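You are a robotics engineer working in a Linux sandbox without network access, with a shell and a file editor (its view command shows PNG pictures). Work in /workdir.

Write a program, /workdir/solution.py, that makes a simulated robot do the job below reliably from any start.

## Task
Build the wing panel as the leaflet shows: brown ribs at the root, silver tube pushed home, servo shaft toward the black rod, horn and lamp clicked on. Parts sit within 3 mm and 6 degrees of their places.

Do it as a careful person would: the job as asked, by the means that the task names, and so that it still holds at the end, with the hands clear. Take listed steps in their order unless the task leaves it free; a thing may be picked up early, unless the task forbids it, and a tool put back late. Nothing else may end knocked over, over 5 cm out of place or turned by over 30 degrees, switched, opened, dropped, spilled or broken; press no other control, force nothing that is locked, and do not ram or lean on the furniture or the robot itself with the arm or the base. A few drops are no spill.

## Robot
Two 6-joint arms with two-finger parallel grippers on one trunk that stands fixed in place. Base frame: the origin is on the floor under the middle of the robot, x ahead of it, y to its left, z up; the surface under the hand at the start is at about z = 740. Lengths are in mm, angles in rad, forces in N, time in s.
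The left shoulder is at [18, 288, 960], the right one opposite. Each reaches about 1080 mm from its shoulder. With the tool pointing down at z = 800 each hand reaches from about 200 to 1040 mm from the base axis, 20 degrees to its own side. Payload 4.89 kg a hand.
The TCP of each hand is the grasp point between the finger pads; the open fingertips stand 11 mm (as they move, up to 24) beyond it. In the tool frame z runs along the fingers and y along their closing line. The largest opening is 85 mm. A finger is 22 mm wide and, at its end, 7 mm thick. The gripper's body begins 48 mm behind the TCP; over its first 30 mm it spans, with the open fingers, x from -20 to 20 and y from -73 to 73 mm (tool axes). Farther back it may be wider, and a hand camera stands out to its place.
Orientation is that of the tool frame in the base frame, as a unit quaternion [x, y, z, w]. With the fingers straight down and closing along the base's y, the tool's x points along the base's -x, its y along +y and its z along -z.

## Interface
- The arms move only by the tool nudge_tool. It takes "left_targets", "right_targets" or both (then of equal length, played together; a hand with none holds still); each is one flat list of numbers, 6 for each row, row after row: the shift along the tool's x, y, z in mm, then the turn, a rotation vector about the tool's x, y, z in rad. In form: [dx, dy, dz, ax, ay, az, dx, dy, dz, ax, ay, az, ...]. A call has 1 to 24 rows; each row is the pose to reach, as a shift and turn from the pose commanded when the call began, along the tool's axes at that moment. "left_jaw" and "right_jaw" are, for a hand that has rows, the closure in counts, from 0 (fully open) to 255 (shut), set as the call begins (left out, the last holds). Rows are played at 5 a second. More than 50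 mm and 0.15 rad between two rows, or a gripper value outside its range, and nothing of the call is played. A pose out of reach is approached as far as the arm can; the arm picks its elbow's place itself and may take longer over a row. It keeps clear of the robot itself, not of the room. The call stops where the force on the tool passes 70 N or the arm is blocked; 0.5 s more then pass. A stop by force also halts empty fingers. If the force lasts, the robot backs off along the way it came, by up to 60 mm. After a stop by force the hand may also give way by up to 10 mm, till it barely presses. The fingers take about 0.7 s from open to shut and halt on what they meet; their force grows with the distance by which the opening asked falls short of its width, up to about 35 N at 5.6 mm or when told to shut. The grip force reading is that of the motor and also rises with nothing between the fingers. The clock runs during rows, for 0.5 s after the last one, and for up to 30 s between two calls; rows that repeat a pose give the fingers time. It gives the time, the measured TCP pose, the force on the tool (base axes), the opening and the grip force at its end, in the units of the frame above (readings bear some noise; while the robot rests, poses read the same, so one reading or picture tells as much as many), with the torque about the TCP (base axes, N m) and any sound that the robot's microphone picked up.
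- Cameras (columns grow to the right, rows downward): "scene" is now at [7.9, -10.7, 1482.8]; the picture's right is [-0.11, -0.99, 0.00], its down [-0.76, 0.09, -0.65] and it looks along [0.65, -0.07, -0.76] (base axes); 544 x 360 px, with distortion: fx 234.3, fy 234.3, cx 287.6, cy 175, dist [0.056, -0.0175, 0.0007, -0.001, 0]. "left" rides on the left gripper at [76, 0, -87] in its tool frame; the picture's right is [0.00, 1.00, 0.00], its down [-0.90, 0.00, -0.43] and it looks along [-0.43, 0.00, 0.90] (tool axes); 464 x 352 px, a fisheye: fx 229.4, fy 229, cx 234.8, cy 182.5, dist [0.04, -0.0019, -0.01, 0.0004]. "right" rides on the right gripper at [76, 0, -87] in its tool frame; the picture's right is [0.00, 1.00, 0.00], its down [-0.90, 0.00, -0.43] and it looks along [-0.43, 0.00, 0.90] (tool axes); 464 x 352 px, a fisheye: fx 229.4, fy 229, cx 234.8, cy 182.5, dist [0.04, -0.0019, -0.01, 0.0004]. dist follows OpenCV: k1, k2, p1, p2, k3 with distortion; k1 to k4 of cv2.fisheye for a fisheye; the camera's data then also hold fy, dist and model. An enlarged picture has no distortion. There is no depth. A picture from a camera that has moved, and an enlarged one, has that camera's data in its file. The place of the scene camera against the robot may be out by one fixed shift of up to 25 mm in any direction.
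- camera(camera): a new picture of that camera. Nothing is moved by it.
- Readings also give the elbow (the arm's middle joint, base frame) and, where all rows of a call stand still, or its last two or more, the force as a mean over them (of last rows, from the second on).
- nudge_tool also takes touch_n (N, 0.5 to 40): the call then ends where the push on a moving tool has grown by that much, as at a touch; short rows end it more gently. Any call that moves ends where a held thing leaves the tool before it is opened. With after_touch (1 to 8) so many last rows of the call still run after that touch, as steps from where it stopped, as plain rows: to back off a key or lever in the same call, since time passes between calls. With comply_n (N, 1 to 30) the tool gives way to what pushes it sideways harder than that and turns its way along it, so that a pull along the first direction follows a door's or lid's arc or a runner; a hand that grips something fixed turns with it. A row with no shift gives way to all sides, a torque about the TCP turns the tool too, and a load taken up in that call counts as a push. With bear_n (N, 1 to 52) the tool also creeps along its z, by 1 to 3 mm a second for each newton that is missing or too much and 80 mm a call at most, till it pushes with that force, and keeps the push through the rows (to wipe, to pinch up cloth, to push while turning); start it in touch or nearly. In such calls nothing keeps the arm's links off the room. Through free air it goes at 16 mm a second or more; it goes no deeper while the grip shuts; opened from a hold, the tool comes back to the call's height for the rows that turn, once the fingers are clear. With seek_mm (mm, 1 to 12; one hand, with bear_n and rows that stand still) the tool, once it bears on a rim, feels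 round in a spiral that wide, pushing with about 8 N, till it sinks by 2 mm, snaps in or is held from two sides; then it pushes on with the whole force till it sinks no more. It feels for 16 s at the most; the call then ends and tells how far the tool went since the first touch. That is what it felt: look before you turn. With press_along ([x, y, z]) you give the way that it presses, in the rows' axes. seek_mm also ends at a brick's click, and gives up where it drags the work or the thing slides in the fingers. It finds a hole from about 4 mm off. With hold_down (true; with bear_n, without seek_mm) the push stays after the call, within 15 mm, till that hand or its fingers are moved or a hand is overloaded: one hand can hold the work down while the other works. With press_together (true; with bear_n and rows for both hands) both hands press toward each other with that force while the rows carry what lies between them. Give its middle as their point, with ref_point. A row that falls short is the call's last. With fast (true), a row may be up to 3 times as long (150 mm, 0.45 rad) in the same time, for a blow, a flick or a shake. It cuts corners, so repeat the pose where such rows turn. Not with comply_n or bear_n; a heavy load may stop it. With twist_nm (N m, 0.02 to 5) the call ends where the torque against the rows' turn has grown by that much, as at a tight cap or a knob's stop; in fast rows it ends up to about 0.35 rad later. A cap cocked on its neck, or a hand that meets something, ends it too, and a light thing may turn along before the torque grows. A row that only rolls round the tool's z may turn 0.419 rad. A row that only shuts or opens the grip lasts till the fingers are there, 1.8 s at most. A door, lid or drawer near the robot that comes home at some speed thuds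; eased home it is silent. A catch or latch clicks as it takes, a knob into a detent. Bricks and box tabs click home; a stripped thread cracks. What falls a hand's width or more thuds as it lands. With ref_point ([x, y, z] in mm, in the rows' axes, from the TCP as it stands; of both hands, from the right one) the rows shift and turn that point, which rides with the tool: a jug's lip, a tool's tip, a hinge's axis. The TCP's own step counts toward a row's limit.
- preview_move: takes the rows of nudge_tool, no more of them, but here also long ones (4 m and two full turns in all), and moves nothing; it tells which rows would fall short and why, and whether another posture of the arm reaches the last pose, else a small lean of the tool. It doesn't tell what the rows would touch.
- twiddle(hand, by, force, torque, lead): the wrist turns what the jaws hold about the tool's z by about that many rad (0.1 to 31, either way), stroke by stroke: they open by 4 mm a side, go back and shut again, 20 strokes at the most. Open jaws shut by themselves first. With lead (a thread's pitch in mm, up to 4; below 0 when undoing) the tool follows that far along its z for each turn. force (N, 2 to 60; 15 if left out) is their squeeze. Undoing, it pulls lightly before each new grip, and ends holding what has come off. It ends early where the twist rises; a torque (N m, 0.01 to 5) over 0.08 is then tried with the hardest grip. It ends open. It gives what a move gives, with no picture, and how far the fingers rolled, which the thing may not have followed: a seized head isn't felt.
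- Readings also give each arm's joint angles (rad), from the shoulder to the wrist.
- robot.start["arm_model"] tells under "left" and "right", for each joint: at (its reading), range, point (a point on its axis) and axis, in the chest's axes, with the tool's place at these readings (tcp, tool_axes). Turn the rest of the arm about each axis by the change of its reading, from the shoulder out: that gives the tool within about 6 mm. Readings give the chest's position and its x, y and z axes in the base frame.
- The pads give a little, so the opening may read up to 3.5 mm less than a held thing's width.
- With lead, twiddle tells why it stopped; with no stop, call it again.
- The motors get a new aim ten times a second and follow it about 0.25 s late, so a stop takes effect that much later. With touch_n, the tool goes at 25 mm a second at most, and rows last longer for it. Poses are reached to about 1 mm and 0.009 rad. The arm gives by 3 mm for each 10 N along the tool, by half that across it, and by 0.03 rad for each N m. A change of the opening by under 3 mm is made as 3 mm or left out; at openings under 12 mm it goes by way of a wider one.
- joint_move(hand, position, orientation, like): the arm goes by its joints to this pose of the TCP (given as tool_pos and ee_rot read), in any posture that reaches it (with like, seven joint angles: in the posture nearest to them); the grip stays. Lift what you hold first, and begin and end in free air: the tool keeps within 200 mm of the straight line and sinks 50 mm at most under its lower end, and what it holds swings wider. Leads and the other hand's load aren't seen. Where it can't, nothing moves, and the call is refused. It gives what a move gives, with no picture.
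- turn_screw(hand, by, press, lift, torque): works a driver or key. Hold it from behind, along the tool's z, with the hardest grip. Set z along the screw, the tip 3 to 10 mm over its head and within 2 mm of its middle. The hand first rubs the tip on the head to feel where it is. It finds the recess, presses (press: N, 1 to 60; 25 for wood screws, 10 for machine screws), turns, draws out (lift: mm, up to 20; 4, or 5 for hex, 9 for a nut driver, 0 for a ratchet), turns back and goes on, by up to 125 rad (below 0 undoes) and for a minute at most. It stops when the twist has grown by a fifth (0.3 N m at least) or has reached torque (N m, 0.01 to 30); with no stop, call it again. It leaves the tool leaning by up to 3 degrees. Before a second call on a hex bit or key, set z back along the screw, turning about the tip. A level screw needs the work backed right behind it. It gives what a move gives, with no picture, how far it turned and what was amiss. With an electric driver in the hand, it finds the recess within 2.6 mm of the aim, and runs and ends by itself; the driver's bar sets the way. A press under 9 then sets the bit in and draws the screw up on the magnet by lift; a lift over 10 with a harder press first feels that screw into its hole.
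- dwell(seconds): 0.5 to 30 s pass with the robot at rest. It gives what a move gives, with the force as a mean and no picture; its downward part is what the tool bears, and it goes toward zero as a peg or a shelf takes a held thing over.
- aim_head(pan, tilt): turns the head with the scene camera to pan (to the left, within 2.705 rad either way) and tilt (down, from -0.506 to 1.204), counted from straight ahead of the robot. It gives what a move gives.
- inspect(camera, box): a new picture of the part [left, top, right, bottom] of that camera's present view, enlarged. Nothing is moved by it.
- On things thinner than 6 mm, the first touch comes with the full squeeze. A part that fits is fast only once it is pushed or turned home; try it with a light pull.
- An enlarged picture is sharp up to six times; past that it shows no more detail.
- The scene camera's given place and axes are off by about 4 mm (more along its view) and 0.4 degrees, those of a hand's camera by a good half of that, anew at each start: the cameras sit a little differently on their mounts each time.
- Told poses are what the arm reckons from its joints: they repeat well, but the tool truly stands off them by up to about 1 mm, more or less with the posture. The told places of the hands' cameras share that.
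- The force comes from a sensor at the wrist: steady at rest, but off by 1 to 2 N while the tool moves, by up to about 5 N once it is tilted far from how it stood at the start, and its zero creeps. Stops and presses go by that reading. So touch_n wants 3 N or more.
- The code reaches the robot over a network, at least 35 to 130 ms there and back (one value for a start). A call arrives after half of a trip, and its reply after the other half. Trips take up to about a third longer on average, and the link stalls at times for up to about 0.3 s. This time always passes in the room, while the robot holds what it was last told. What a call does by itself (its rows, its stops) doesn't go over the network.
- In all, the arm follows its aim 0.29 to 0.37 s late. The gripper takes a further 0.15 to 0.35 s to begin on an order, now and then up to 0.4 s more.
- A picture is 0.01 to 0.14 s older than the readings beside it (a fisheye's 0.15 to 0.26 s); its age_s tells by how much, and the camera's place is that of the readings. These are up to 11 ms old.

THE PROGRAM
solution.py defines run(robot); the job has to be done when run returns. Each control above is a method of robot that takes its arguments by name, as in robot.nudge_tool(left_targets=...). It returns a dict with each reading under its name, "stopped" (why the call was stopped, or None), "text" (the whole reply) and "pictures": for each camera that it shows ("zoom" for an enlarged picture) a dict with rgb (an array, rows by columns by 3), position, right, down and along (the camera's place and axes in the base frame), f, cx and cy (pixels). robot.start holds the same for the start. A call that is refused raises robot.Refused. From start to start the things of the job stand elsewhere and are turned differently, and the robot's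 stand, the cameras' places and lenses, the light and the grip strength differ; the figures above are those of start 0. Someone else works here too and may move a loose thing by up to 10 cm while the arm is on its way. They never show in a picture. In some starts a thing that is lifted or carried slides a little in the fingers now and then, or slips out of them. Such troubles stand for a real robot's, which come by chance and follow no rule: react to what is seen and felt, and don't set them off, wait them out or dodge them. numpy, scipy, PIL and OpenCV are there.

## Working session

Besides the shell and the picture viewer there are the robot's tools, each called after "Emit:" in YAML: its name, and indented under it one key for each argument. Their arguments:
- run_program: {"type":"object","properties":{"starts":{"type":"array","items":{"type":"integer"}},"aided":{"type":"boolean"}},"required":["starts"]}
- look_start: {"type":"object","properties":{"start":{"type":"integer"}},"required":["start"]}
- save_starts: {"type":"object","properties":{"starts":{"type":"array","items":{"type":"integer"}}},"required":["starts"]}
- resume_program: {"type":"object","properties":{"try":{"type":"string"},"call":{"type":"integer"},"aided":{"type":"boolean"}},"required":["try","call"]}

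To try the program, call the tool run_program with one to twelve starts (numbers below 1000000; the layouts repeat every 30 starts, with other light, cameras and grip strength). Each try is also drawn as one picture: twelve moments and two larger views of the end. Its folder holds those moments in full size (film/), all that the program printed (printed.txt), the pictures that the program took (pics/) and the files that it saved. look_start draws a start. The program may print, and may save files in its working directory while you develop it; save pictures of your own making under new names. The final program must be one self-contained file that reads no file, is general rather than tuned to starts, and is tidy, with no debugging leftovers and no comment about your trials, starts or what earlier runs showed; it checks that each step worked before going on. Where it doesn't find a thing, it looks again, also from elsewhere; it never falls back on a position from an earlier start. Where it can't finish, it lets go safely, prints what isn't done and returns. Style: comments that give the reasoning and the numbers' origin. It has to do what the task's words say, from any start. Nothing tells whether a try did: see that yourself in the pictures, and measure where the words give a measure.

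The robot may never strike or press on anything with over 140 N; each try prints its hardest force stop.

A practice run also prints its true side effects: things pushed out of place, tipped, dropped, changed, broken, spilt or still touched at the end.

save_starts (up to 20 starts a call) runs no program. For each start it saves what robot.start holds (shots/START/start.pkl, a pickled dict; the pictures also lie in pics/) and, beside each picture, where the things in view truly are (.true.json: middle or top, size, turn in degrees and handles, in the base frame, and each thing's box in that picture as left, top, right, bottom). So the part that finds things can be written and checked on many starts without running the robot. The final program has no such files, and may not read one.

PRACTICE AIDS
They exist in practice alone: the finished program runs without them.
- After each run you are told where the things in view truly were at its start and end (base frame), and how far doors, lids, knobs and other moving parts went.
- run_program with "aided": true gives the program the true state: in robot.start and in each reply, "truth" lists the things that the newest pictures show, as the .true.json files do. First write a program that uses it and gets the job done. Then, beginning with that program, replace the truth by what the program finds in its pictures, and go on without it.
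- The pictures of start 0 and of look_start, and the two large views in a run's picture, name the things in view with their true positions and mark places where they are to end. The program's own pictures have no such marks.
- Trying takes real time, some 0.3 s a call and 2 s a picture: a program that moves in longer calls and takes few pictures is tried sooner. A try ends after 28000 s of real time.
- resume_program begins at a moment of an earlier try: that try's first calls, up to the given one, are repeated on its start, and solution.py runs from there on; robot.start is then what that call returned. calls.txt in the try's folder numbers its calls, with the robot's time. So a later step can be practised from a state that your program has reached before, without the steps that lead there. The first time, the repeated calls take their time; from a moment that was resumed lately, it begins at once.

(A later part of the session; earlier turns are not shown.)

```bash
cd /workdir; cat dev/src/30_vision.py
```

```text
# ------------------------------------------------------------------------------------------------ vision

# Colours are judged against the green mat, which cancels the light and the camera's cast. Each has ranges of
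# warmth log(R/B), greenness log(G/sqrt(RB)) and lightness log(mean/mat's mean), with the mat set to MAT.
MAT = np.array([70.0, 105.0, 86.0], np.float32)
COLOURS = {
    'mat': ((-0.3, -0.05), (0.2, 0.45), (-0.6, 0.5)),
    'blue': ((-1.4, -0.3), (-0.3, 0.08), (-0.8, 1.0)),
    'spruce': ((0.45, 0.85), (0.07, 0.17), (-0.4, 0.8)),
    'balsa': ((0.2, 0.48), (0.02, 0.11), (-0.35, 0.9)),
    'brown': ((0.45, 1.1), (-0.03, 0.08), (-1.0, 0.45)),
    'wood': ((0.2, 1.1), (-0.03, 0.11), (-1.0, 0.9)),
    'white': ((-0.08, 0.07), (-0.06, 0.05), (0.45, 2.0)),
    'pale': ((-0.1, 0.16), (-0.06, 0.05), (-0.6, 2.0)),     # white in the fingers' shadow
    'silver': ((-0.08, 0.14), (-0.05, 0.09), (-0.1, 2.0)),
    'paper': ((0.0, 0.2), (-0.04, 0.06), (0.3, 2.0)),
    'black': ((-0.2, 0.2), (-0.1, 0.1), (-3.0, -0.6)),
    'grey': ((-0.1, 0.08), (-0.02, 0.12), (-0.9, 0.2)),
    'orange': ((0.95, 1.6), (-0.1, 0.1), (-0.8, 0.7)),
    'red': ((0.6, 1.8), (-0.9, -0.28), (-1.0, 0.6)),
}
COLOUR_BLUR = (0.08, 0.05, 0.2)     # how gradually the three ranges end
FACE_SPREAD = (0.15, 0.07, 0.35)    # how much the three vary over one face, by grain and shadows


def mat_colour(rgb):
    """The mat's colour in a picture, or None if it hardly shows."""
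    flat = rgb[::3, ::3].reshape(-1, 3).astype(np.float32)
    red, green, blue = np.log(flat + 8).T
    mat = (green - red > 0.3) & (green - blue > 0.08) & (flat[:, 1] > 45)
    return np.median(flat[mat], axis=0) if mat.mean() > 0.03 else None


class Picture:
    """An enlarged, so undistorted, picture. Its pose is the camera's: x to the right, y down, z ahead."""

    def __init__(self, rgb, focal, centre, pose, mat):
        self.rgb, self.focal, self.centre, self.pose = rgb, focal, np.array(centre), pose
        self.soft = cv2.GaussianBlur(rgb.astype(np.float32), (0, 0), 0.8)
        red, green, blue = cv2.split(np.log(self.soft * (MAT / mat) + 8))
        self.tones = (red - blue, green - (red + blue) / 2, (red + green + blue) / 3 - np.log(MAT + 8).mean())
        self.blockers = []      # (shape, pose, margin) of what stands in the way
        self.stacks = {}
        self.depth = self.evidence = None
        self.open = np.ones(rgb.shape[:2], np.float32)      # where a search may look

    def layers(self, colour):
        """The picture with a fourth layer, from 0 to 1: how well each pixel has that colour."""
        if colour not in self.stacks:
            miss = sum((np.maximum(np.maximum(low - tone, tone - high), 0) / blur) ** 2
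                       for tone, (low, high), blur in zip(self.tones, COLOURS[colour], COLOUR_BLUR))
            self.stacks[colour] = np.dstack([self.soft, np.exp(-miss).astype(np.float32)])
        return self.stacks[colour]

    def keep_to_table(self):
        """Closes floor, walls and the table's dark edge to a search: all that is outside the mat's outline."""
        mat = cv2.morphologyEx((self.layers('mat')[..., 3] > 0.7).astype(np.uint8), cv2.MORPH_OPEN, np.ones((5, 5)))
        if mat.any():
            self.open[:] = 0
            cv2.fillConvexPoly(self.open, cv2.convexHull(cv2.findNonZero(mat)), 1)

    def cover(self, shape, pose):
        """Closes what a known thing takes up to a search."""
        for solid in shape.solids:
            outline = cv2.convexHull(self.pixels(solid, pose).clip(-9999, 9999).round().astype(np.int32))
            cv2.fillConvexPoly(self.open, outline, 0)
            cv2.polylines(self.open, [outline], True, 0, 2)

    def faces(self, blockers):
        """For each pixel, the depth and the number of the nearest face of the known things."""
        size = np.array(self.rgb.shape[1::-1])
        depth, numbers, count = np.full(size[::-1], 1e4, np.float32), np.zeros(size[::-1], int), 1
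        for shape, pose, margin in blockers:
            view = inv(pose) @ self.pose
            for solid, planes in zip(shape.solids, shape.planes):
                at = self.pixels(solid, pose)
                (left, top), (right, bottom) = np.clip([at.min(0) - 9, at.max(0) + 9], 0, size).astype(int)
                rows, columns = np.mgrid[top:bottom, left:right]
                rays = np.dstack([columns - self.centre[0], rows - self.centre[1], np.full(rows.shape, self.focal)])
                slopes = rays.astype(np.float32) @ (planes[:, :3] @ view[:3, :3] / self.focal).T.astype(np.float32)
                cuts = (margin - planes @ view[:, 3]).astype(np.float32) / np.where(slopes == 0, 1e-9, slopes)
                entries = np.where(slopes < 0, cuts, 0)
                window = np.s_[top:bottom, left:right]
                nearer = entries.max(2) < np.minimum(np.where(slopes < 0, 1e4, cuts).min(2), depth[window])
                depth[window][nearer] = entries.max(2)[nearer]
                numbers[window][nearer] = count + entries.argmax(2)[nearer]
                count += len(planes)
        return depth, numbers

    def weigh(self, colour, blockers):
        """Works out how far each pixel speaks for or against a part of that colour in front of the known things.

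        The colour counts only where the face that is known to be there, give or take two pixels, looks different."""
        self.depth, numbers = self.faces([*self.blockers, *blockers])
        present, numbers = np.unique(numbers, return_inverse=True)
        numbers = numbers.reshape(self.depth.shape)
        tones = np.dstack(self.tones) / np.array(FACE_SPREAD, np.float32)
        usual = np.array([ndimage.median(tone, numbers, np.arange(len(present))) for tone in cv2.split(tones)]).T
        usual = usual.astype(np.float32)[numbers]
        change = np.min([((tones - np.roll(usual, shift, (0, 1))) ** 2).sum(2)
                         for shift in product((-2, 0, 2), repeat=2)], axis=0)
        like = self.layers(colour)[..., 3] * np.maximum(self.open, self.depth < 1e4)
        self.evidence = like * (1 - np.exp(-change)) - 0.6 * (1 - like)

    def votes(self, points, poses):
        """The evidence at points in those poses; none where they are hidden or out of the picture."""
        seen = carry(inv(self.pose) @ poses, points)
        at = self.centre + self.focal * seen[..., :2] / np.maximum(seen[..., 2:], 1.0)
        return sample(self.evidence, at) * (seen[..., 2] < sample(self.depth, at) + 3) * self.holds(at)

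    @property
    def eye(self):
        return self.pose[:3, 3]

    def pixels(self, points, pose=np.eye(4)):
        """Where points, given in a frame with that pose (or those poses), lie in the picture."""
        seen = carry(inv(self.pose) @ pose, points)
        return self.centre + self.focal * seen[..., :2] / np.maximum(seen[..., 2:], 1.0)

    def ground(self, pixels, height):
        """The points at that height which lie behind the pixels."""
        rays = np.c_[(np.atleast_2d(pixels) - self.centre) / self.focal, np.ones(len(np.atleast_2d(pixels)))]
        rays = rays @ self.pose[:3, :3].T
        return self.eye + rays * (height - self.eye[2]) / np.minimum(rays[:, 2:], -0.05)

    def holds(self, pixels):
        return ((pixels > 3) & (pixels < np.array(self.rgb.shape[1::-1]) - 4)).all(-1)

    def scale(self, points):
        """Pixels per mm at the points."""
        return self.focal / np.maximum((points - self.eye) @ self.pose[:3, 2], 1.0)


def sample(image, pixels):
    pixels = pixels.astype(np.float32)
    return cv2.remap(image, pixels[..., 0], pixels[..., 1], cv2.INTER_LINEAR, borderMode=cv2.BORDER_REPLICATE)


class Edges:
    """The edges of a posed shape that a picture should show."""

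    def __init__(self, picture, shape, pose, blockers=(), most=700):
        self.picture = picture
        eye = carry(inv(pose), picture.eye)
        view = unit(eye - shape.points)
        a, b = (view * shape.face_a).sum(1), (view * shape.face_b).sum(1)
        crease = (a > 0) & (b > 0) & ((shape.face_a * shape.face_b).sum(1) < 0.8)
        index = np.flatnonzero(((a * b < 0) | crease) & picture.holds(picture.pixels(shape.points, pose)))
        index = index[~shape.hides(shape.points[index], eye, -0.05)]
        for other, where, margin in (*picture.blockers, *blockers):
            index = index[~other.hides(carry(inv(where) @ pose, shape.points[index]),
                                       carry(inv(where), picture.eye), margin)]
        # Thinning by weight spares the short edges.
        total = np.cumsum(shape.weight[index])
        self.weight = shape.weight[index]
        if len(index) > most:
            keep, count = np.unique(np.searchsorted(total, (np.arange(most) + 0.5) / most * total[-1]),
                                    return_counts=True)
            index, self.weight = index[keep], count * total[-1] / most
        self.points, self.outline = shape.points[index], ~crease[index]
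        at = picture.pixels(self.points, pose)
        self.along = unit(picture.pixels(self.points + 0.2 * shape.along[index], pose) - at)
        self.out = self.along[:, ::-1] * (-1, 1)
        outward = picture.pixels(self.points + 0.2 * (shape.face_a + shape.face_b)[index], pose) - at
        self.out *= np.where((self.out * outward).sum(1) < 0, -1, 1)[:, None]
        self.scale = picture.scale(carry(pose, self.points))

    def __len__(self):
        return len(self.points)

    def score(self, poses, gap, colour):
        """For each pose, the share of the edges that have a step across them and the colour on their inside."""
        at = self.picture.pixels(self.points, poses)
        step = self.out * np.maximum(gap * self.scale, 1.2)[:, None]
        image = self.picture.layers(colour)
        inner, outer = sample(image, at - step), sample(image, at + step)
        change = ((inner[..., :3] - outer[..., :3]) ** 2).sum(-1)
        sharp = change / (change + 18.0 ** 2)
        fits = np.where(self.outline, sharp * (0.15 + 0.85 * inner[..., 3]) * (1 - 0.4 * outer[..., 3]),
                        (0.5 + 0.5 * sharp) * (0.1 + 0.5 * (inner[..., 3] * outer[..., 3])))
        return (fits * self.picture.holds(at)) @ self.weight

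    def match(self, pose, reach):
        """Looks across each edge, up to the reach in mm, for a step; gives its pixel and how much it counts."""
        at = self.picture.pixels(self.points, pose)
        span = np.maximum(reach * self.scale, 2.0)
        count = int(min(24, max(5, 2 * span.max())))
        offsets = np.linspace(-1, 1, 2 * count + 1) * span[:, None]
        line = at[:, None] + offsets[..., None] * self.out[:, None]
        across = 0.7 * self.out[:, None]
        slope = norm(sum(sample(self.picture.soft, line + across + k * self.along[:, None])
                         - sample(self.picture.soft, line - across + k * self.along[:, None])
                         for k in (-1.5, 0, 1.5)), axis=2) / 3
        left, middle, right = slope[:, :-2], slope[:, 1:-1], slope[:, 2:]
        peaks = middle * ((middle >= left) & (middle > right))
        best = np.argmax(peaks * np.exp(-(offsets[:, 1:-1] / span[:, None]) ** 2), axis=1)
        a, b, c, peak, offset = (v[np.arange(len(best)), best] for v in (left, middle, right, peaks, offsets[:, 1:]))
        offset = offset + 0.5 * (a - c) / np.minimum(a - 2 * b + c, -1e-6) * span / count * (peak > 0)
        return at + offset[:, None] * self.out, peak ** 2 / (peak ** 2 + 6.0 ** 2) * (peak > 2.5)


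def solve(residuals, prior, sigma, weights, tolerance):
    """Robust Gauss-Newton: the step that brings the residuals (in pixels) to zero, held by a prior."""
    step = np.zeros(len(sigma))
    base = residuals(step)
    jacobian = np.array([(residuals(1e-5 * e) - base) / 1e-5 for e in np.eye(len(sigma))]).T
    for _ in range(5):
        w = weights / (1 + ((base + jacobian @ step) / tolerance) ** 2) ** 2
        information = jacobian.T @ (jacobian * w[:, None]) + np.diag(1 / np.square(sigma))
        step = np.linalg.solve(information, -jacobian.T @ (w * base) - prior / np.square(sigma))
    return step


FREE = 1e3                  # a sigma that leaves a freedom to the pictures
REACHES = (1.5, 0.8, 0.5)   # mm: how far each round of a fit looks for its edges
SEEN = 0.3                  # the support from which a fit counts; chance gives under 0.2


class Matcher:
    """Fits a shape of some colour to pictures.

    Its six freedoms are the shifts along and the turns about the axes, which are a pose in the shape's frame."""

    def __init__(self, pictures, shape, colour, blockers=(), axes=np.eye(4)):
        self.pictures, self.shape, self.colour, self.blockers, self.axes = pictures, shape, colour, blockers, axes
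        spreads = (carry(inv(axes), shape.corners) ** 2).mean(0)
        self.levers = np.r_[1, 1, 1, np.sqrt(spreads.sum() - spreads)]      # mm that each freedom moves the shape

    def about(self, axes):
        return Matcher(self.pictures, self.shape, self.colour, self.blockers, axes)

    def level(self, pose):
        """The matcher whose axes stand upright in the middle of the shape when that has the pose."""
        heading = math.atan2(pose[1, 0], pose[0, 0])
        return self.about(inv(pose) @ frame(*carry(pose, self.shape.middle), heading))

    def moved(self, pose, steps):
        return pose @ self.axes @ twist(steps) @ inv(self.axes)

    def edges(self, pose, most=700):
        return [e for e in (Edges(p, self.shape, pose, self.blockers, most) for p in self.pictures) if len(e)]

    def search(self, pose, spread, tries=700):
        """The best scoring pose within the spread (six half-widths), by narrowing random draws."""
        sets = self.edges(pose, 200)
        if not sets:
            return pose
        random = np.random.default_rng(0)
        spread = np.array(spread, float)
        draws = random.uniform(-1, 1, (2 * tries, 6)) * spread
        for gap in (1.6, 1.2, 0.8, 0.5):
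            scores = sum(e.score(self.moved(pose, draws), gap, self.colour) for e in sets)
            best = draws[np.argsort(-scores)[:12]]
            width = np.minimum(np.maximum(0.6 * gap / self.levers, 0.5 * best.std(0)), 0.5 * spread)
            draws = np.vstack([best, best[random.integers(0, 12, tries)] + random.normal(size=(tries, 6)) * width])
        return self.moved(pose, best[0])

    def refine(self, pose, sigma, prior=None, reaches=REACHES):
        """Fits the edges closely; sigma says how far each freedom may stray from the prior pose."""
        prior = pose if prior is None else prior
        sets = self.edges(pose)
        for reach in reaches if sets else ():
            found = [e.match(pose, reach) for e in sets]

            def residuals(step):
                return np.concatenate([((e.picture.pixels(e.points, self.moved(pose, step)) - at) * e.out).sum(1)
                                       for e, (at, _) in zip(sets, found)])

            # Close up, it is no longer the pixels that limit a fit but the model, which is good to some 0.3 mm.
            weights = np.concatenate([e.weight * trust / (1 + (0.3 * e.scale) ** 2)
                                      for e, (_, trust) in zip(sets, found)])
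            tolerance = np.concatenate([np.maximum(0.6 * reach * e.scale, 1.0) for e in sets])
            strayed = untwist(inv(prior @ self.axes) @ pose @ self.axes)
            pose = self.moved(pose, solve(residuals, strayed, np.array(sigma), weights, tolerance))
        return pose

    def support(self, pose):
        """How well the pictures bear the pose out, from 0 to about 0.8."""
        sets = self.edges(pose)
        share = sum(e.score(pose[None], 0.5, self.colour)[0] for e in sets) / (sum(e.weight.sum() for e in sets) + 3.0)
        for picture in self.pictures if self.shape.white_spot else ():
            at = picture.pixels([[self.shape.white_spot]], pose)
            share += 0.12 * sample(picture.layers('white'), at)[0, 0, 3] / len(self.pictures)
        return share

    def confirm(self, expected, sigma, spread):
        """(support, pose) of a shape that should be within sigma of the expected pose.

        Among many edges some other pose always fits a little, so one within the spread must fit clearly better."""
        near = self.refine(expected, sigma)
        far = self.refine(self.search(expected, spread), np.add(sigma, spread), expected)
        fits = [(self.support(pose), pose) for pose in (near, far)]
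        log('     near', round(fits[0][0], 2), untwist(inv(expected) @ near) * DEG, 'far', round(fits[1][0], 2), untwist(inv(expected) @ far) * DEG)  #DEV
        show('anchor' if self.shape is JIG else 'confirm', self.pictures, [(self.shape, near, self.blockers), (self.shape, far, self.blockers)], self.colour, expected, sigma, spread, self.axes)  #DEV
        return fits[int(fits[1][0] > 1.05 * fits[0][0] + 0.03)]

    def slide(self, pose, spread):
        """(support, pose) of a shape that has kept its height and its lean, but may be off by that spread."""
        level = self.level(pose)
        pose = level.search(pose, (spread, spread, 0, 0, 0, min(0.4, spread / self.shape.radius)), 500)
        pose = level.refine(pose, (FREE, FREE, 0.3, 0.004, 0.004, FREE))
        return self.support(pose), pose

    def recognise(self, guess, loyalty=0.0):
        """(support, pose) of a shape that rests about at the guess.

        A small outline tells little about the turn, a long one all but which end is which: each way is tried,
        and where they fit alike to within the loyalty, the guess is kept."""
        ways = 2 if self.shape.radius > 30 else 8
        fits = [self.slide(pivoted(guess, carry(guess, self.shape.middle), UP * way * math.tau / ways), 10)
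                for way in range(ways)]
        log('     ways', [round(float(f[0]), 2) for f in fits]) if self.shape in (STRIP, FULL_RACK) or loyalty > 0.03 else 0  #DEV
        return max(fits, key=lambda fit: fit[0] + loyalty * (fit is fits[0]))

    def coverage(self, poses):
        """For each pose, the evidence under the shape's outlines, as a share of a middling outline's area."""
        points, normals = self.shape.skin
        sunk = poses[:, 2, :3] @ points.T + poses[:, 2, 3:] < -1.5
        total = 0
        for picture in self.pictures:
            views = unit(carry(inv(poses), picture.eye[None])[:, 0] - self.shape.middle)
            total += (np.where(sunk, -1, picture.votes(points, poses)) * np.maximum(views @ normals.T, 0)).sum(1)
        return total / (len(self.pictures) * norm(normals, axis=1).sum() / 4)

    def gather(self, poses, first_step, keep):
        """Lets each pose climb to where it covers the most evidence; gives the best few that differ."""
        random = np.random.default_rng(0)
        centred = self.about(frame(*self.shape.middle))
        scale = np.r_[1 + np.ptp(self.shape.corners, axis=0) / 100, 1 / centred.levers[3:]]
        for step in np.geomspace(first_step, 0.3, 14):
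            steps = random.normal(size=(len(poses), 30, 6)) * step * scale * (random.random((len(poses), 30, 6)) < 0.5)
            steps[:, 0] = 0
            draws = centred.moved(np.repeat(poses, 30, axis=0), steps.reshape(-1, 6))
            scores = self.coverage(draws).reshape(-1, 30)
            poses = draws[np.arange(len(poses)) * 30 + scores.argmax(1)]
        return self.distinct(poses, scores.max(1), keep)

    def distinct(self, poses, scores, keep):
        """The best poses, leaving out those that put the shape's corners nearly where a better one does."""
        corners = carry(poses, box(*zip(self.shape.low, self.shape.high)))
        chosen = []
        while len(chosen) < keep and scores.max() > -FREE:
            chosen.append(scores.argmax())
            scores = np.where(norm(corners - corners[chosen[-1]], axis=2).max(1) < 6, -FREE, scores)
        return poses[chosen]

    def proposals(self, spot):
        """Poses through the space near the spot that two pictures or more take for the part."""
        shape, random, count = self.shape, np.random.default_rng(0), 6000
        cell = 2.5 if shape.radius > 50 else 1.5
        sides = np.arange(-shape.radius - 60, shape.radius + 60, cell)
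        layer = np.dstack([*np.meshgrid(sides + spot[0], sides + spot[1]), np.zeros((len(sides),) * 2)])
        cells, heats = [], []
        for height in np.arange(1, 85, cell):
            heat = sum(picture.votes(layer, frame(z=height)) for picture in self.pictures)
            cells.append(layer[heat > 1.2] + height * UP)
            heats.append(np.exp(2 * heat[heat > 1.2]))
        cells, heats = np.vstack(cells), np.concatenate(heats)
        if len(cells) < 8:
            return None
        # Two cells far apart, but within the shape's length, tell the way that a long shape runs.
        a, b = cells[random.choice(len(cells), (2, 3 * count), p=heats / heats.sum())]
        spans = norm(b - a, axis=1)
        pairs = np.argsort(np.where(spans < 2 * shape.radius, -spans, 0))[:count]
        a, b, slack = a[pairs], b[pairs], np.maximum(shape.radius - spans[pairs, None] / 2, 0)
        if shape.radius > 50:
            x, y, z = unit(b - a).T
            angles = np.c_[np.arctan2(y, x), -np.arcsin(z), random.uniform(0, math.tau, count)]
            middles = (a + b) / 2 + unit(b - a) * slack * random.uniform(-1, 1, (count, 1))
        else:
            # A small shape mostly lies square on one of its sides.
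            angles = random.uniform(0, math.tau, (count, 3))
            angles[::2, 1:] = (angles[::2, 1:] / (math.pi / 2)).round() * math.pi / 2
            middles = (a + b) / 2
        return twist(np.c_[middles, Rotation.from_euler('ZYX', angles).as_rotvec()]) @ frame(*-shape.middle)

    def discover(self, spot):
        """(support, pose) of a shape that lies anyhow near the spot; the pictures must have been weighed.

        Its colour tells the place, and its edges tell which of the ways that cover much the same is the true one."""
        shape = self.shape
        poses = self.proposals(spot)
        if poses is None:
            return 0, None
        poses = self.gather(self.distinct(poses, self.coverage(poses), 30), 5.0, 3)
        turns = Rotation.create_group('O').as_rotvec()
        turns = turns[(abs(twist(np.c_[0 * turns, turns])[:, 0, 0]) > 0.5) | (shape.radius < 30)]
        centred = self.about(frame(*shape.middle))
        poses = self.gather(np.vstack([centred.moved(pose, np.c_[0 * turns, turns]) for pose in poses]), 3.0, 8)
        fits = []
        for pose in poses:
            pose = centred.refine(centred.search(pose, 2.5 / centred.levers, 300), 3 / centred.levers)
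            fits.append((self.support(pose), pose, 0))
            # Lying on the table is both likely and exact, so it gets the benefit of the doubt.
            lying = shape.settle(pose)
            if norm(carry(pose, shape.corners) - carry(lying, shape.corners), axis=1).max() < 7:
                fits.append((*self.slide(lying, 3), 0.06))
        scores = [seen + bonus + 0.5 * self.coverage(pose[None])[0] - self.oddness(pose) for seen, pose, bonus in fits]
        seen, pose, _ = fits[np.argmax(scores)]
        log('     fits', [(round(s, 2), round(f[0], 2)) for s, f in sorted(zip(scores, fits), key=lambda v: -v[0])[:5]], 'cover', round(self.coverage(pose[None])[0], 2), 'odd', round(self.oddness(pose), 2))  #DEV
        return seen * (self.coverage(pose[None])[0] > 0.2), pose

    def oddness(self, pose):
        """A penalty for a pose that floats or sinks into something."""
        room = self.shape.bottom(pose)
        for shape, where, _ in self.blockers:
            room = shape.gap(self.shape, inv(where) @ pose, min(room, 8))
        return 0.04 * max(0, abs(room) - 1.5)


def sightings(picture, shape, colour, region, rest=np.eye(4), most=4, swing=None):
    """Poses at which the shape, resting as given, may lie in the region ((x0, x1), (y0, y1)); best first.

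    The picture is laid flat at the shape's height, and the shape's outline from above is slid and turned over it.
    Long outlines look the same after half a turn, so they are turned by no more than that."""
    rest = frame(*-carry(rest, shape.middle)[:2]) @ rest
    solids = [carry(rest, solid) for solid in shape.solids]
    corners = np.vstack(solids)
    height = 0.35 * corners[:, 2].min() + 0.65 * corners[:, 2].max()
    radius = norm(corners[:, :2], axis=1).max()
    cell = 2.5 if radius > 50 else 1.5
    swing = swing or (math.pi / 2 if radius > 25 else math.pi)
    xs, ys = (np.arange(low - radius, high + radius, cell) for low, high in region)
    at = picture.pixels(np.dstack([*np.meshgrid(xs, ys), np.full((len(ys), len(xs)), height)]))
    flat = sample(picture.layers(colour)[..., 3] * picture.open, at) * picture.holds(at)
    half = int(radius / cell) + 5
    best, best_yaw = np.zeros_like(flat), np.zeros_like(flat)
    for yaw in np.arange(-swing, swing, min(0.3, 4.5 / radius)):
        mask = np.zeros((2 * half + 1,) * 2, np.uint8)
        for solid in solids:
            outline = (carry(frame(yaw=yaw), solid)[:, :2] / cell + half) * 16
            cv2.fillConvexPoly(mask, cv2.convexHull(outline.astype(np.int32)), 1, cv2.LINE_4, 4)
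        ring = cv2.dilate(mask, np.ones((7, 7))) - cv2.dilate(mask, np.ones((3, 3)))
        fit = cv2.filter2D(flat, -1, (mask / mask.sum() - ring / ring.sum()).astype(np.float32),
                           borderType=cv2.BORDER_CONSTANT)
        best_yaw[fit > best] = yaw
        best = np.maximum(best, fit)
    best *= np.outer(abs(ys - np.mean(region[1])) < np.ptp(region[1]) / 2,
                     abs(xs - np.mean(region[0])) < np.ptp(region[0]) / 2)
    poses = []
    while len(poses) < most and best.max() > 0.12:
        row, column = np.unravel_index(best.argmax(), best.shape)
        place = frame(xs[column], ys[row], 0, best_yaw[row, column])
        poses.append(place @ rest)
        taken = cv2.convexHull(((carry(place, corners)[:, :2] - (xs[0], ys[0])) / cell).astype(np.int32))
        cv2.fillConvexPoly(best, taken, 0)
        cv2.polylines(best, [taken], True, 0, 7)
    return poses
```

```bash
cd /workdir; cat dev/src/40_robot.py
```

```text
# ------------------------------------------------------------------------------------------------- robot

JAW_WIDTHS = ((0, 255), (8.8, 230), (15, 210), (25.2, 180), (38.8, 140), (58.4, 80), (85.2, 0))   # (mm, counts)
ROW_SHIFT, ROW_TURN, ROWS = 45.0, 0.135, 24     # a little under the limits of a row, and the rows of a call


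class Trouble(Exception):
    """A step didn't work out."""


class Link:
    """The robot, with its latest readings."""

    def __init__(self, robot):
        self.robot, self.reply = robot, robot.start
        self.heard = ''

    def call(self, control, **arguments):
        try:
            reply = getattr(self.robot, control)(**arguments)
        except self.robot.Refused as refusal:
            raise Trouble(f'{control} was refused: {refusal}') from refusal
        self.reply = {**self.reply, **reply}
        self.heard += ' '.join(line for line in reply['text'].splitlines() if line.startswith('heard'))
        return reply


def camera_pose(data):
    pose = frame(*data['position'])
    pose[:3, :3] = Rotation.from_matrix(np.c_[data['right'], data['down'], data['along']]).as_matrix()
    return pose


class Camera:
    """A camera that gives enlarged pictures, posed in the jig's frame."""

    def __init__(self, link, name):
        self.link, self.name = link, name
        self.data = link.robot.start['pictures'][name]
        self.size = np.array(np.shape(self.data['rgb'])[1::-1])
        self.jig = frame(z=TABLE)       # the jig in the base frame, as it appears to this camera
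        self.mount = np.eye(4)          # how the camera truly sits against its told pose
        self.mat = MAT

    def raw_pixels(self, slopes):
        """Where rays with these slopes (x/z, y/z) lie in the distorted picture; the leading terms will do."""
        radius, k = norm(slopes, axis=1, keepdims=True) + 1e-9, self.data['dist']
        angle = np.arctan(radius) if self.data['model'] == 'fisheye' else np.minimum(radius, 1.4)
        bent = angle * (1 + k[0] * angle ** 2 + k[1] * angle ** 4)
        return (self.data['cx'], self.data['cy']) + self.data['f'] * slopes / radius * bent

    def enlarge(self, slopes, aspect):
        """An enlarged picture that takes in those rays, as far as the camera sees them."""
        at = self.raw_pixels(slopes).clip(0, self.size)
        shape = np.array([aspect, 1.0])
        # Past six times an enlarged picture shows no more, and a very wide one wastes its pixels on the corners.
        size = np.clip((np.ptp(at, axis=0) / shape).max(), self.size[0] / 6 / aspect + 1, 250) * shape
        corner = ((at.min(0) + at.max(0) - size) / 2).clip(0, self.size - size - 1)
        reply = self.link.call('inspect', camera=self.name, box=[int(v) for v in (*corner, *(corner + size))])
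        return reply['pictures']['zoom']

    def picture(self, rgb, focal, centre, told):
        mat = mat_colour(rgb)
        self.mat = self.mat if mat is None else mat
        picture = Picture(rgb, focal, centre, inv(self.jig) @ told @ self.mount, self.mat)
        picture.told = told
        return picture

    def slopes(self, points, told):
        seen = carry(inv(inv(self.jig) @ told @ self.mount), points)
        return seen[:, :2] / np.maximum(seen[:, 2:], 1.0)

    def shoot(self, points, told, aspect):
        zoom = self.enlarge(self.slopes(points, told), aspect)
        return self.picture(np.asarray(zoom['rgb']), zoom['f'], (zoom['cx'], zoom['cy']), camera_pose(zoom))


class Head(Camera):
    TILE = np.array([0.56, 0.36])   # slopes spanned by one tile of a panorama: about a pixel per mm on the table

    def __init__(self, link):
        super().__init__(link, 'scene')
        self.told = camera_pose(self.data)

    def aim(self, point):
        x, y, z = carry(self.jig, point) - self.told[:3, 3]
        self.link.call('aim_head', pan=math.atan2(y, x), tilt=math.atan2(-z, math.hypot(x, y)))
        self.told = camera_pose(self.link.call('camera', camera=self.name)['pictures'][self.name])

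    def look(self, points):
        return self.shoot(points, self.told, self.size[0] / self.size[1])

    def panorama(self, points):
        """One sharp picture of a wide area. Its tiles share eye and axes, so they join by scale and shift alone."""
        slopes = self.slopes(points, self.told)
        low, span = slopes.min(0), np.ptp(slopes, axis=0)
        counts = np.ceil(span / (0.94 * self.TILE)).astype(int)
        focal = self.size[0] / self.TILE[0]
        size = (span * focal).astype(int)
        total, weights = np.zeros((size[1], size[0], 3), np.float32), np.zeros((size[1], size[0], 1), np.float32)
        for cell in np.ndindex(*counts):
            middle = low + (np.array(cell) + 0.5) * span / counts
            zoom = self.enlarge(middle + 0.53 * span / counts * [(-1, -1), (-1, 1), (1, -1), (1, 1)],
                                self.size[0] / self.size[1])
            rgb, scale = np.asarray(zoom['rgb'], np.float32), focal / zoom['f']
            placing = np.c_[scale * np.eye(2), -low * focal - scale * np.array([zoom['cx'], zoom['cy']])]
            weight = cv2.warpAffine(np.pad(np.ones(np.array(rgb.shape[:2]) - 4), 2), placing, size)[..., None]
            total += weight * cv2.warpAffine(rgb, placing, size, flags=cv2.INTER_CUBIC)
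            weights += weight
        rgb = (total / np.maximum(weights, 1e-6)).clip(0, 255).astype(np.uint8)
        return self.picture(rgb, focal, -low * focal, camera_pose(zoom))


def swing_and_yaw(tool):
    """Splits the tool's orientation into its lean from upright (a level rotation vector) and its yaw."""
    swing = arc(-UP, tool[:3, 2])
    upright = turn(*-swing) @ tool @ DOWN
    return swing, math.atan2(upright[1, 0], upright[0, 0])


Posture = namedtuple('Posture', 'spare heading roll height')


class Arm(Camera):
    """An arm with its gripper and camera. Its poses are the TCP's, in the jig's frame."""

    def __init__(self, link, name):
        super().__init__(link, name)
        self.side = 1 if name == 'left' else -1
        self.camera_in_tool = inv(self.told) @ camera_pose(self.data)
        # The arm waits high and to its own side, out of the head's view and the other arm's way.
        self.parking = frame(480, 620 * self.side, 1080, 0.3 * self.side) @ DOWN
        self.aim = self.told    # the commanded pose, from which rows count; in the base frame
        self.held = None        # the thing in the fingers
        self.grip = None        # how they hold it

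    def reading(self, name):
        return self.link.reply[f'{self.name}_{name}']

    @property
    def told(self):
        pose = frame(*self.reading('tool_pos'))
        pose[:3, :3] = Rotation.from_quat(self.reading('ee_rot')).as_matrix()
        return pose

    @property
    def tool(self):
        return inv(self.jig) @ self.told

    @property
    def width(self):
        return self.reading('width')

    @property
    def body(self):
        """The gripper as something that blocks a view."""
        return gripper(round(max(self.width, 0)), False), self.tool, 0.8

    @property
    def load(self):
        """The pose of the held thing."""
        return self.tool @ inv(self.grip.tool)

    def posture(self, tool):
        """The arm at that pose: mm of reach to spare, the heading of its plane, the last joint's angle, and the
        height of the forearm's end.

        From the arm's model: the shoulder's axes cross at (60, 420, 960), the wrist is 242 mm behind the TCP and
        133 mm beside the arm's plane, a 100 mm link leads to it, and the two long links span 817 mm."""
        pose = self.jig @ tool
        across, _, along = pose[:3, :3].T
        wrist = pose[:3, 3] - 242 * along - (60, 420 * self.side, 960)
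        heading = math.atan2(wrist[1], wrist[0]) + self.side * math.asin(133 / max(norm(wrist[:2]), 133))
        ahead = np.array([math.cos(heading), math.sin(heading), 0])
        link = unit(UP * (along @ ahead) - ahead * along[2])
        end = wrist - 100 * link
        roll = math.atan2(-link @ pose[:3, 1], -link @ across)
        return Posture(817 - math.hypot(end @ ahead, end[2]), heading, roll, end[2] + 960 - TABLE)

    def reaches(self, tool):
        """The last joint ends at 3.05 rad, and the forearm's end must pass over what lies on the table."""
        posture = self.posture(tool)
        return posture.spare > 6 and abs(posture.roll) < 2.85 and posture.height > 125

    def strain(self, tool):
        """A cost, from 0 to about 1, for poses near the ends of the arm's range."""
        posture = self.posture(tool)
        return 0.1 * abs(posture.roll) + max(0, 1 - posture.spare / 30)

    def pulled_in(self, tool):
        """The pose, shifted toward the shoulder as far as the reach calls for."""
        while self.posture(tool).spare < 8:
            heading = self.posture(tool).heading
            tool = frame(-5 * math.cos(heading), -5 * math.sin(heading)) @ tool
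        return tool

    def path(self, start, goal, step=ROW_SHIFT):
        """Poses a row apart on the straight way, turning the way round that the last joint allows."""
        ends = []
        for pose in (start, goal):
            swing, yaw = swing_and_yaw(pose)
            _, heading, roll, _ = self.posture(pose)
            ends.append(np.r_[pose[:3, 3], swing, heading + roll + wrap(yaw - heading - roll)])
        change = ends[1] - ends[0]
        count = max(1, math.ceil(max(norm(change[:3]) / step, (norm(change[3:6]) + abs(change[6])) / ROW_TURN)))
        return [twist(v[:6]) @ frame(yaw=v[6]) @ DOWN for v in np.linspace(*ends, count + 1)[1:]]

    def play(self, poses, opening=None, **options):
        """One call of rows."""
        start, end = self.aim, self.jig @ poses[-1]
        options[f'{self.name}_targets'] = [float(v) for pose in poses for v in untwist(inv(start) @ self.jig @ pose)]
        if opening is not None:
            options[f'{self.name}_jaw'] = int(np.interp(opening, *zip(*JAW_WIDTHS)))
        reply = self.link.call('nudge_tool', **options)
        if not reply['stopped'] and 'bear_n' not in options:
            self.aim = end
        elif "on the row's line" in reply['text']:
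            way = unit((end - start)[:3, 3])
            self.aim = frame(*way * (way @ (self.told - end)[:3, 3])) @ end
        else:
            self.aim = self.told
        return reply

    def resync(self):
        """Commands the present pose outright, in free air.

        After a stop the commanded pose is known only as finely as the readings, and a long way magnifies that.
        With it known, the arm is off by no more than half of its steps, which are 1 mm and 0.01 rad."""
        self.aim = self.told
        self.link.call('joint_move', hand=self.name, position=self.aim[:3, 3].tolist(),
                       orientation=Rotation.from_matrix(self.aim[:3, :3]).as_quat().tolist(),
                       like=self.reading('joint angles'))

    def follow(self, poses, opening=None, **options):
        """Plays the poses and comes to rest at the last; tells whether something stopped the arm on the way."""
        poses = poses + poses[-1:]
        for first in range(0, len(poses), ROWS - 2):
            stopped = self.play(poses[first:first + ROWS - 2], opening, **options)['stopped']
            if self.held and ('left the tool' in (stopped or '') or self.width < 1.5):
                part, self.held = self.held, None
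                log('   DROP at', untwist(self.load) * DEG, 'width', self.width, 'call', self.link.robot.n)  #DEV
                part.lose(self.load)
                raise Trouble(f'the {part.kind.name} slipped out of the fingers')
            if stopped:
                return True
        return False

    def move(self, goal, opening=None):
        """Goes through free air to the goal."""
        if self.follow(self.path(inv(self.jig) @ self.aim, goal), opening):
            raise Trouble(f'the {self.name} arm was stopped: {self.link.reply["stopped"]}')
        if norm((self.tool - goal)[:3, 3]) > 12:
            raise Trouble(f'the {self.name} arm fell short')

    def feel(self, goal, force, step):
        """Goes to the goal by steps of that length, unless it meets that force first; tells whether it did."""
        return self.follow(self.path(inv(self.jig) @ self.aim, goal, step), touch_n=force)

    def back_off(self, distance):
        self.move(self.pulled_in(self.tool @ frame(z=-distance)))

    def set_fingers(self, opening):
        self.play([self.tool], opening)
        self.play([self.tool])

    def look(self, points):
        picture = self.shoot(points, self.told @ self.camera_in_tool, 1.0)
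        picture.blockers.append(self.body)
        return picture
```

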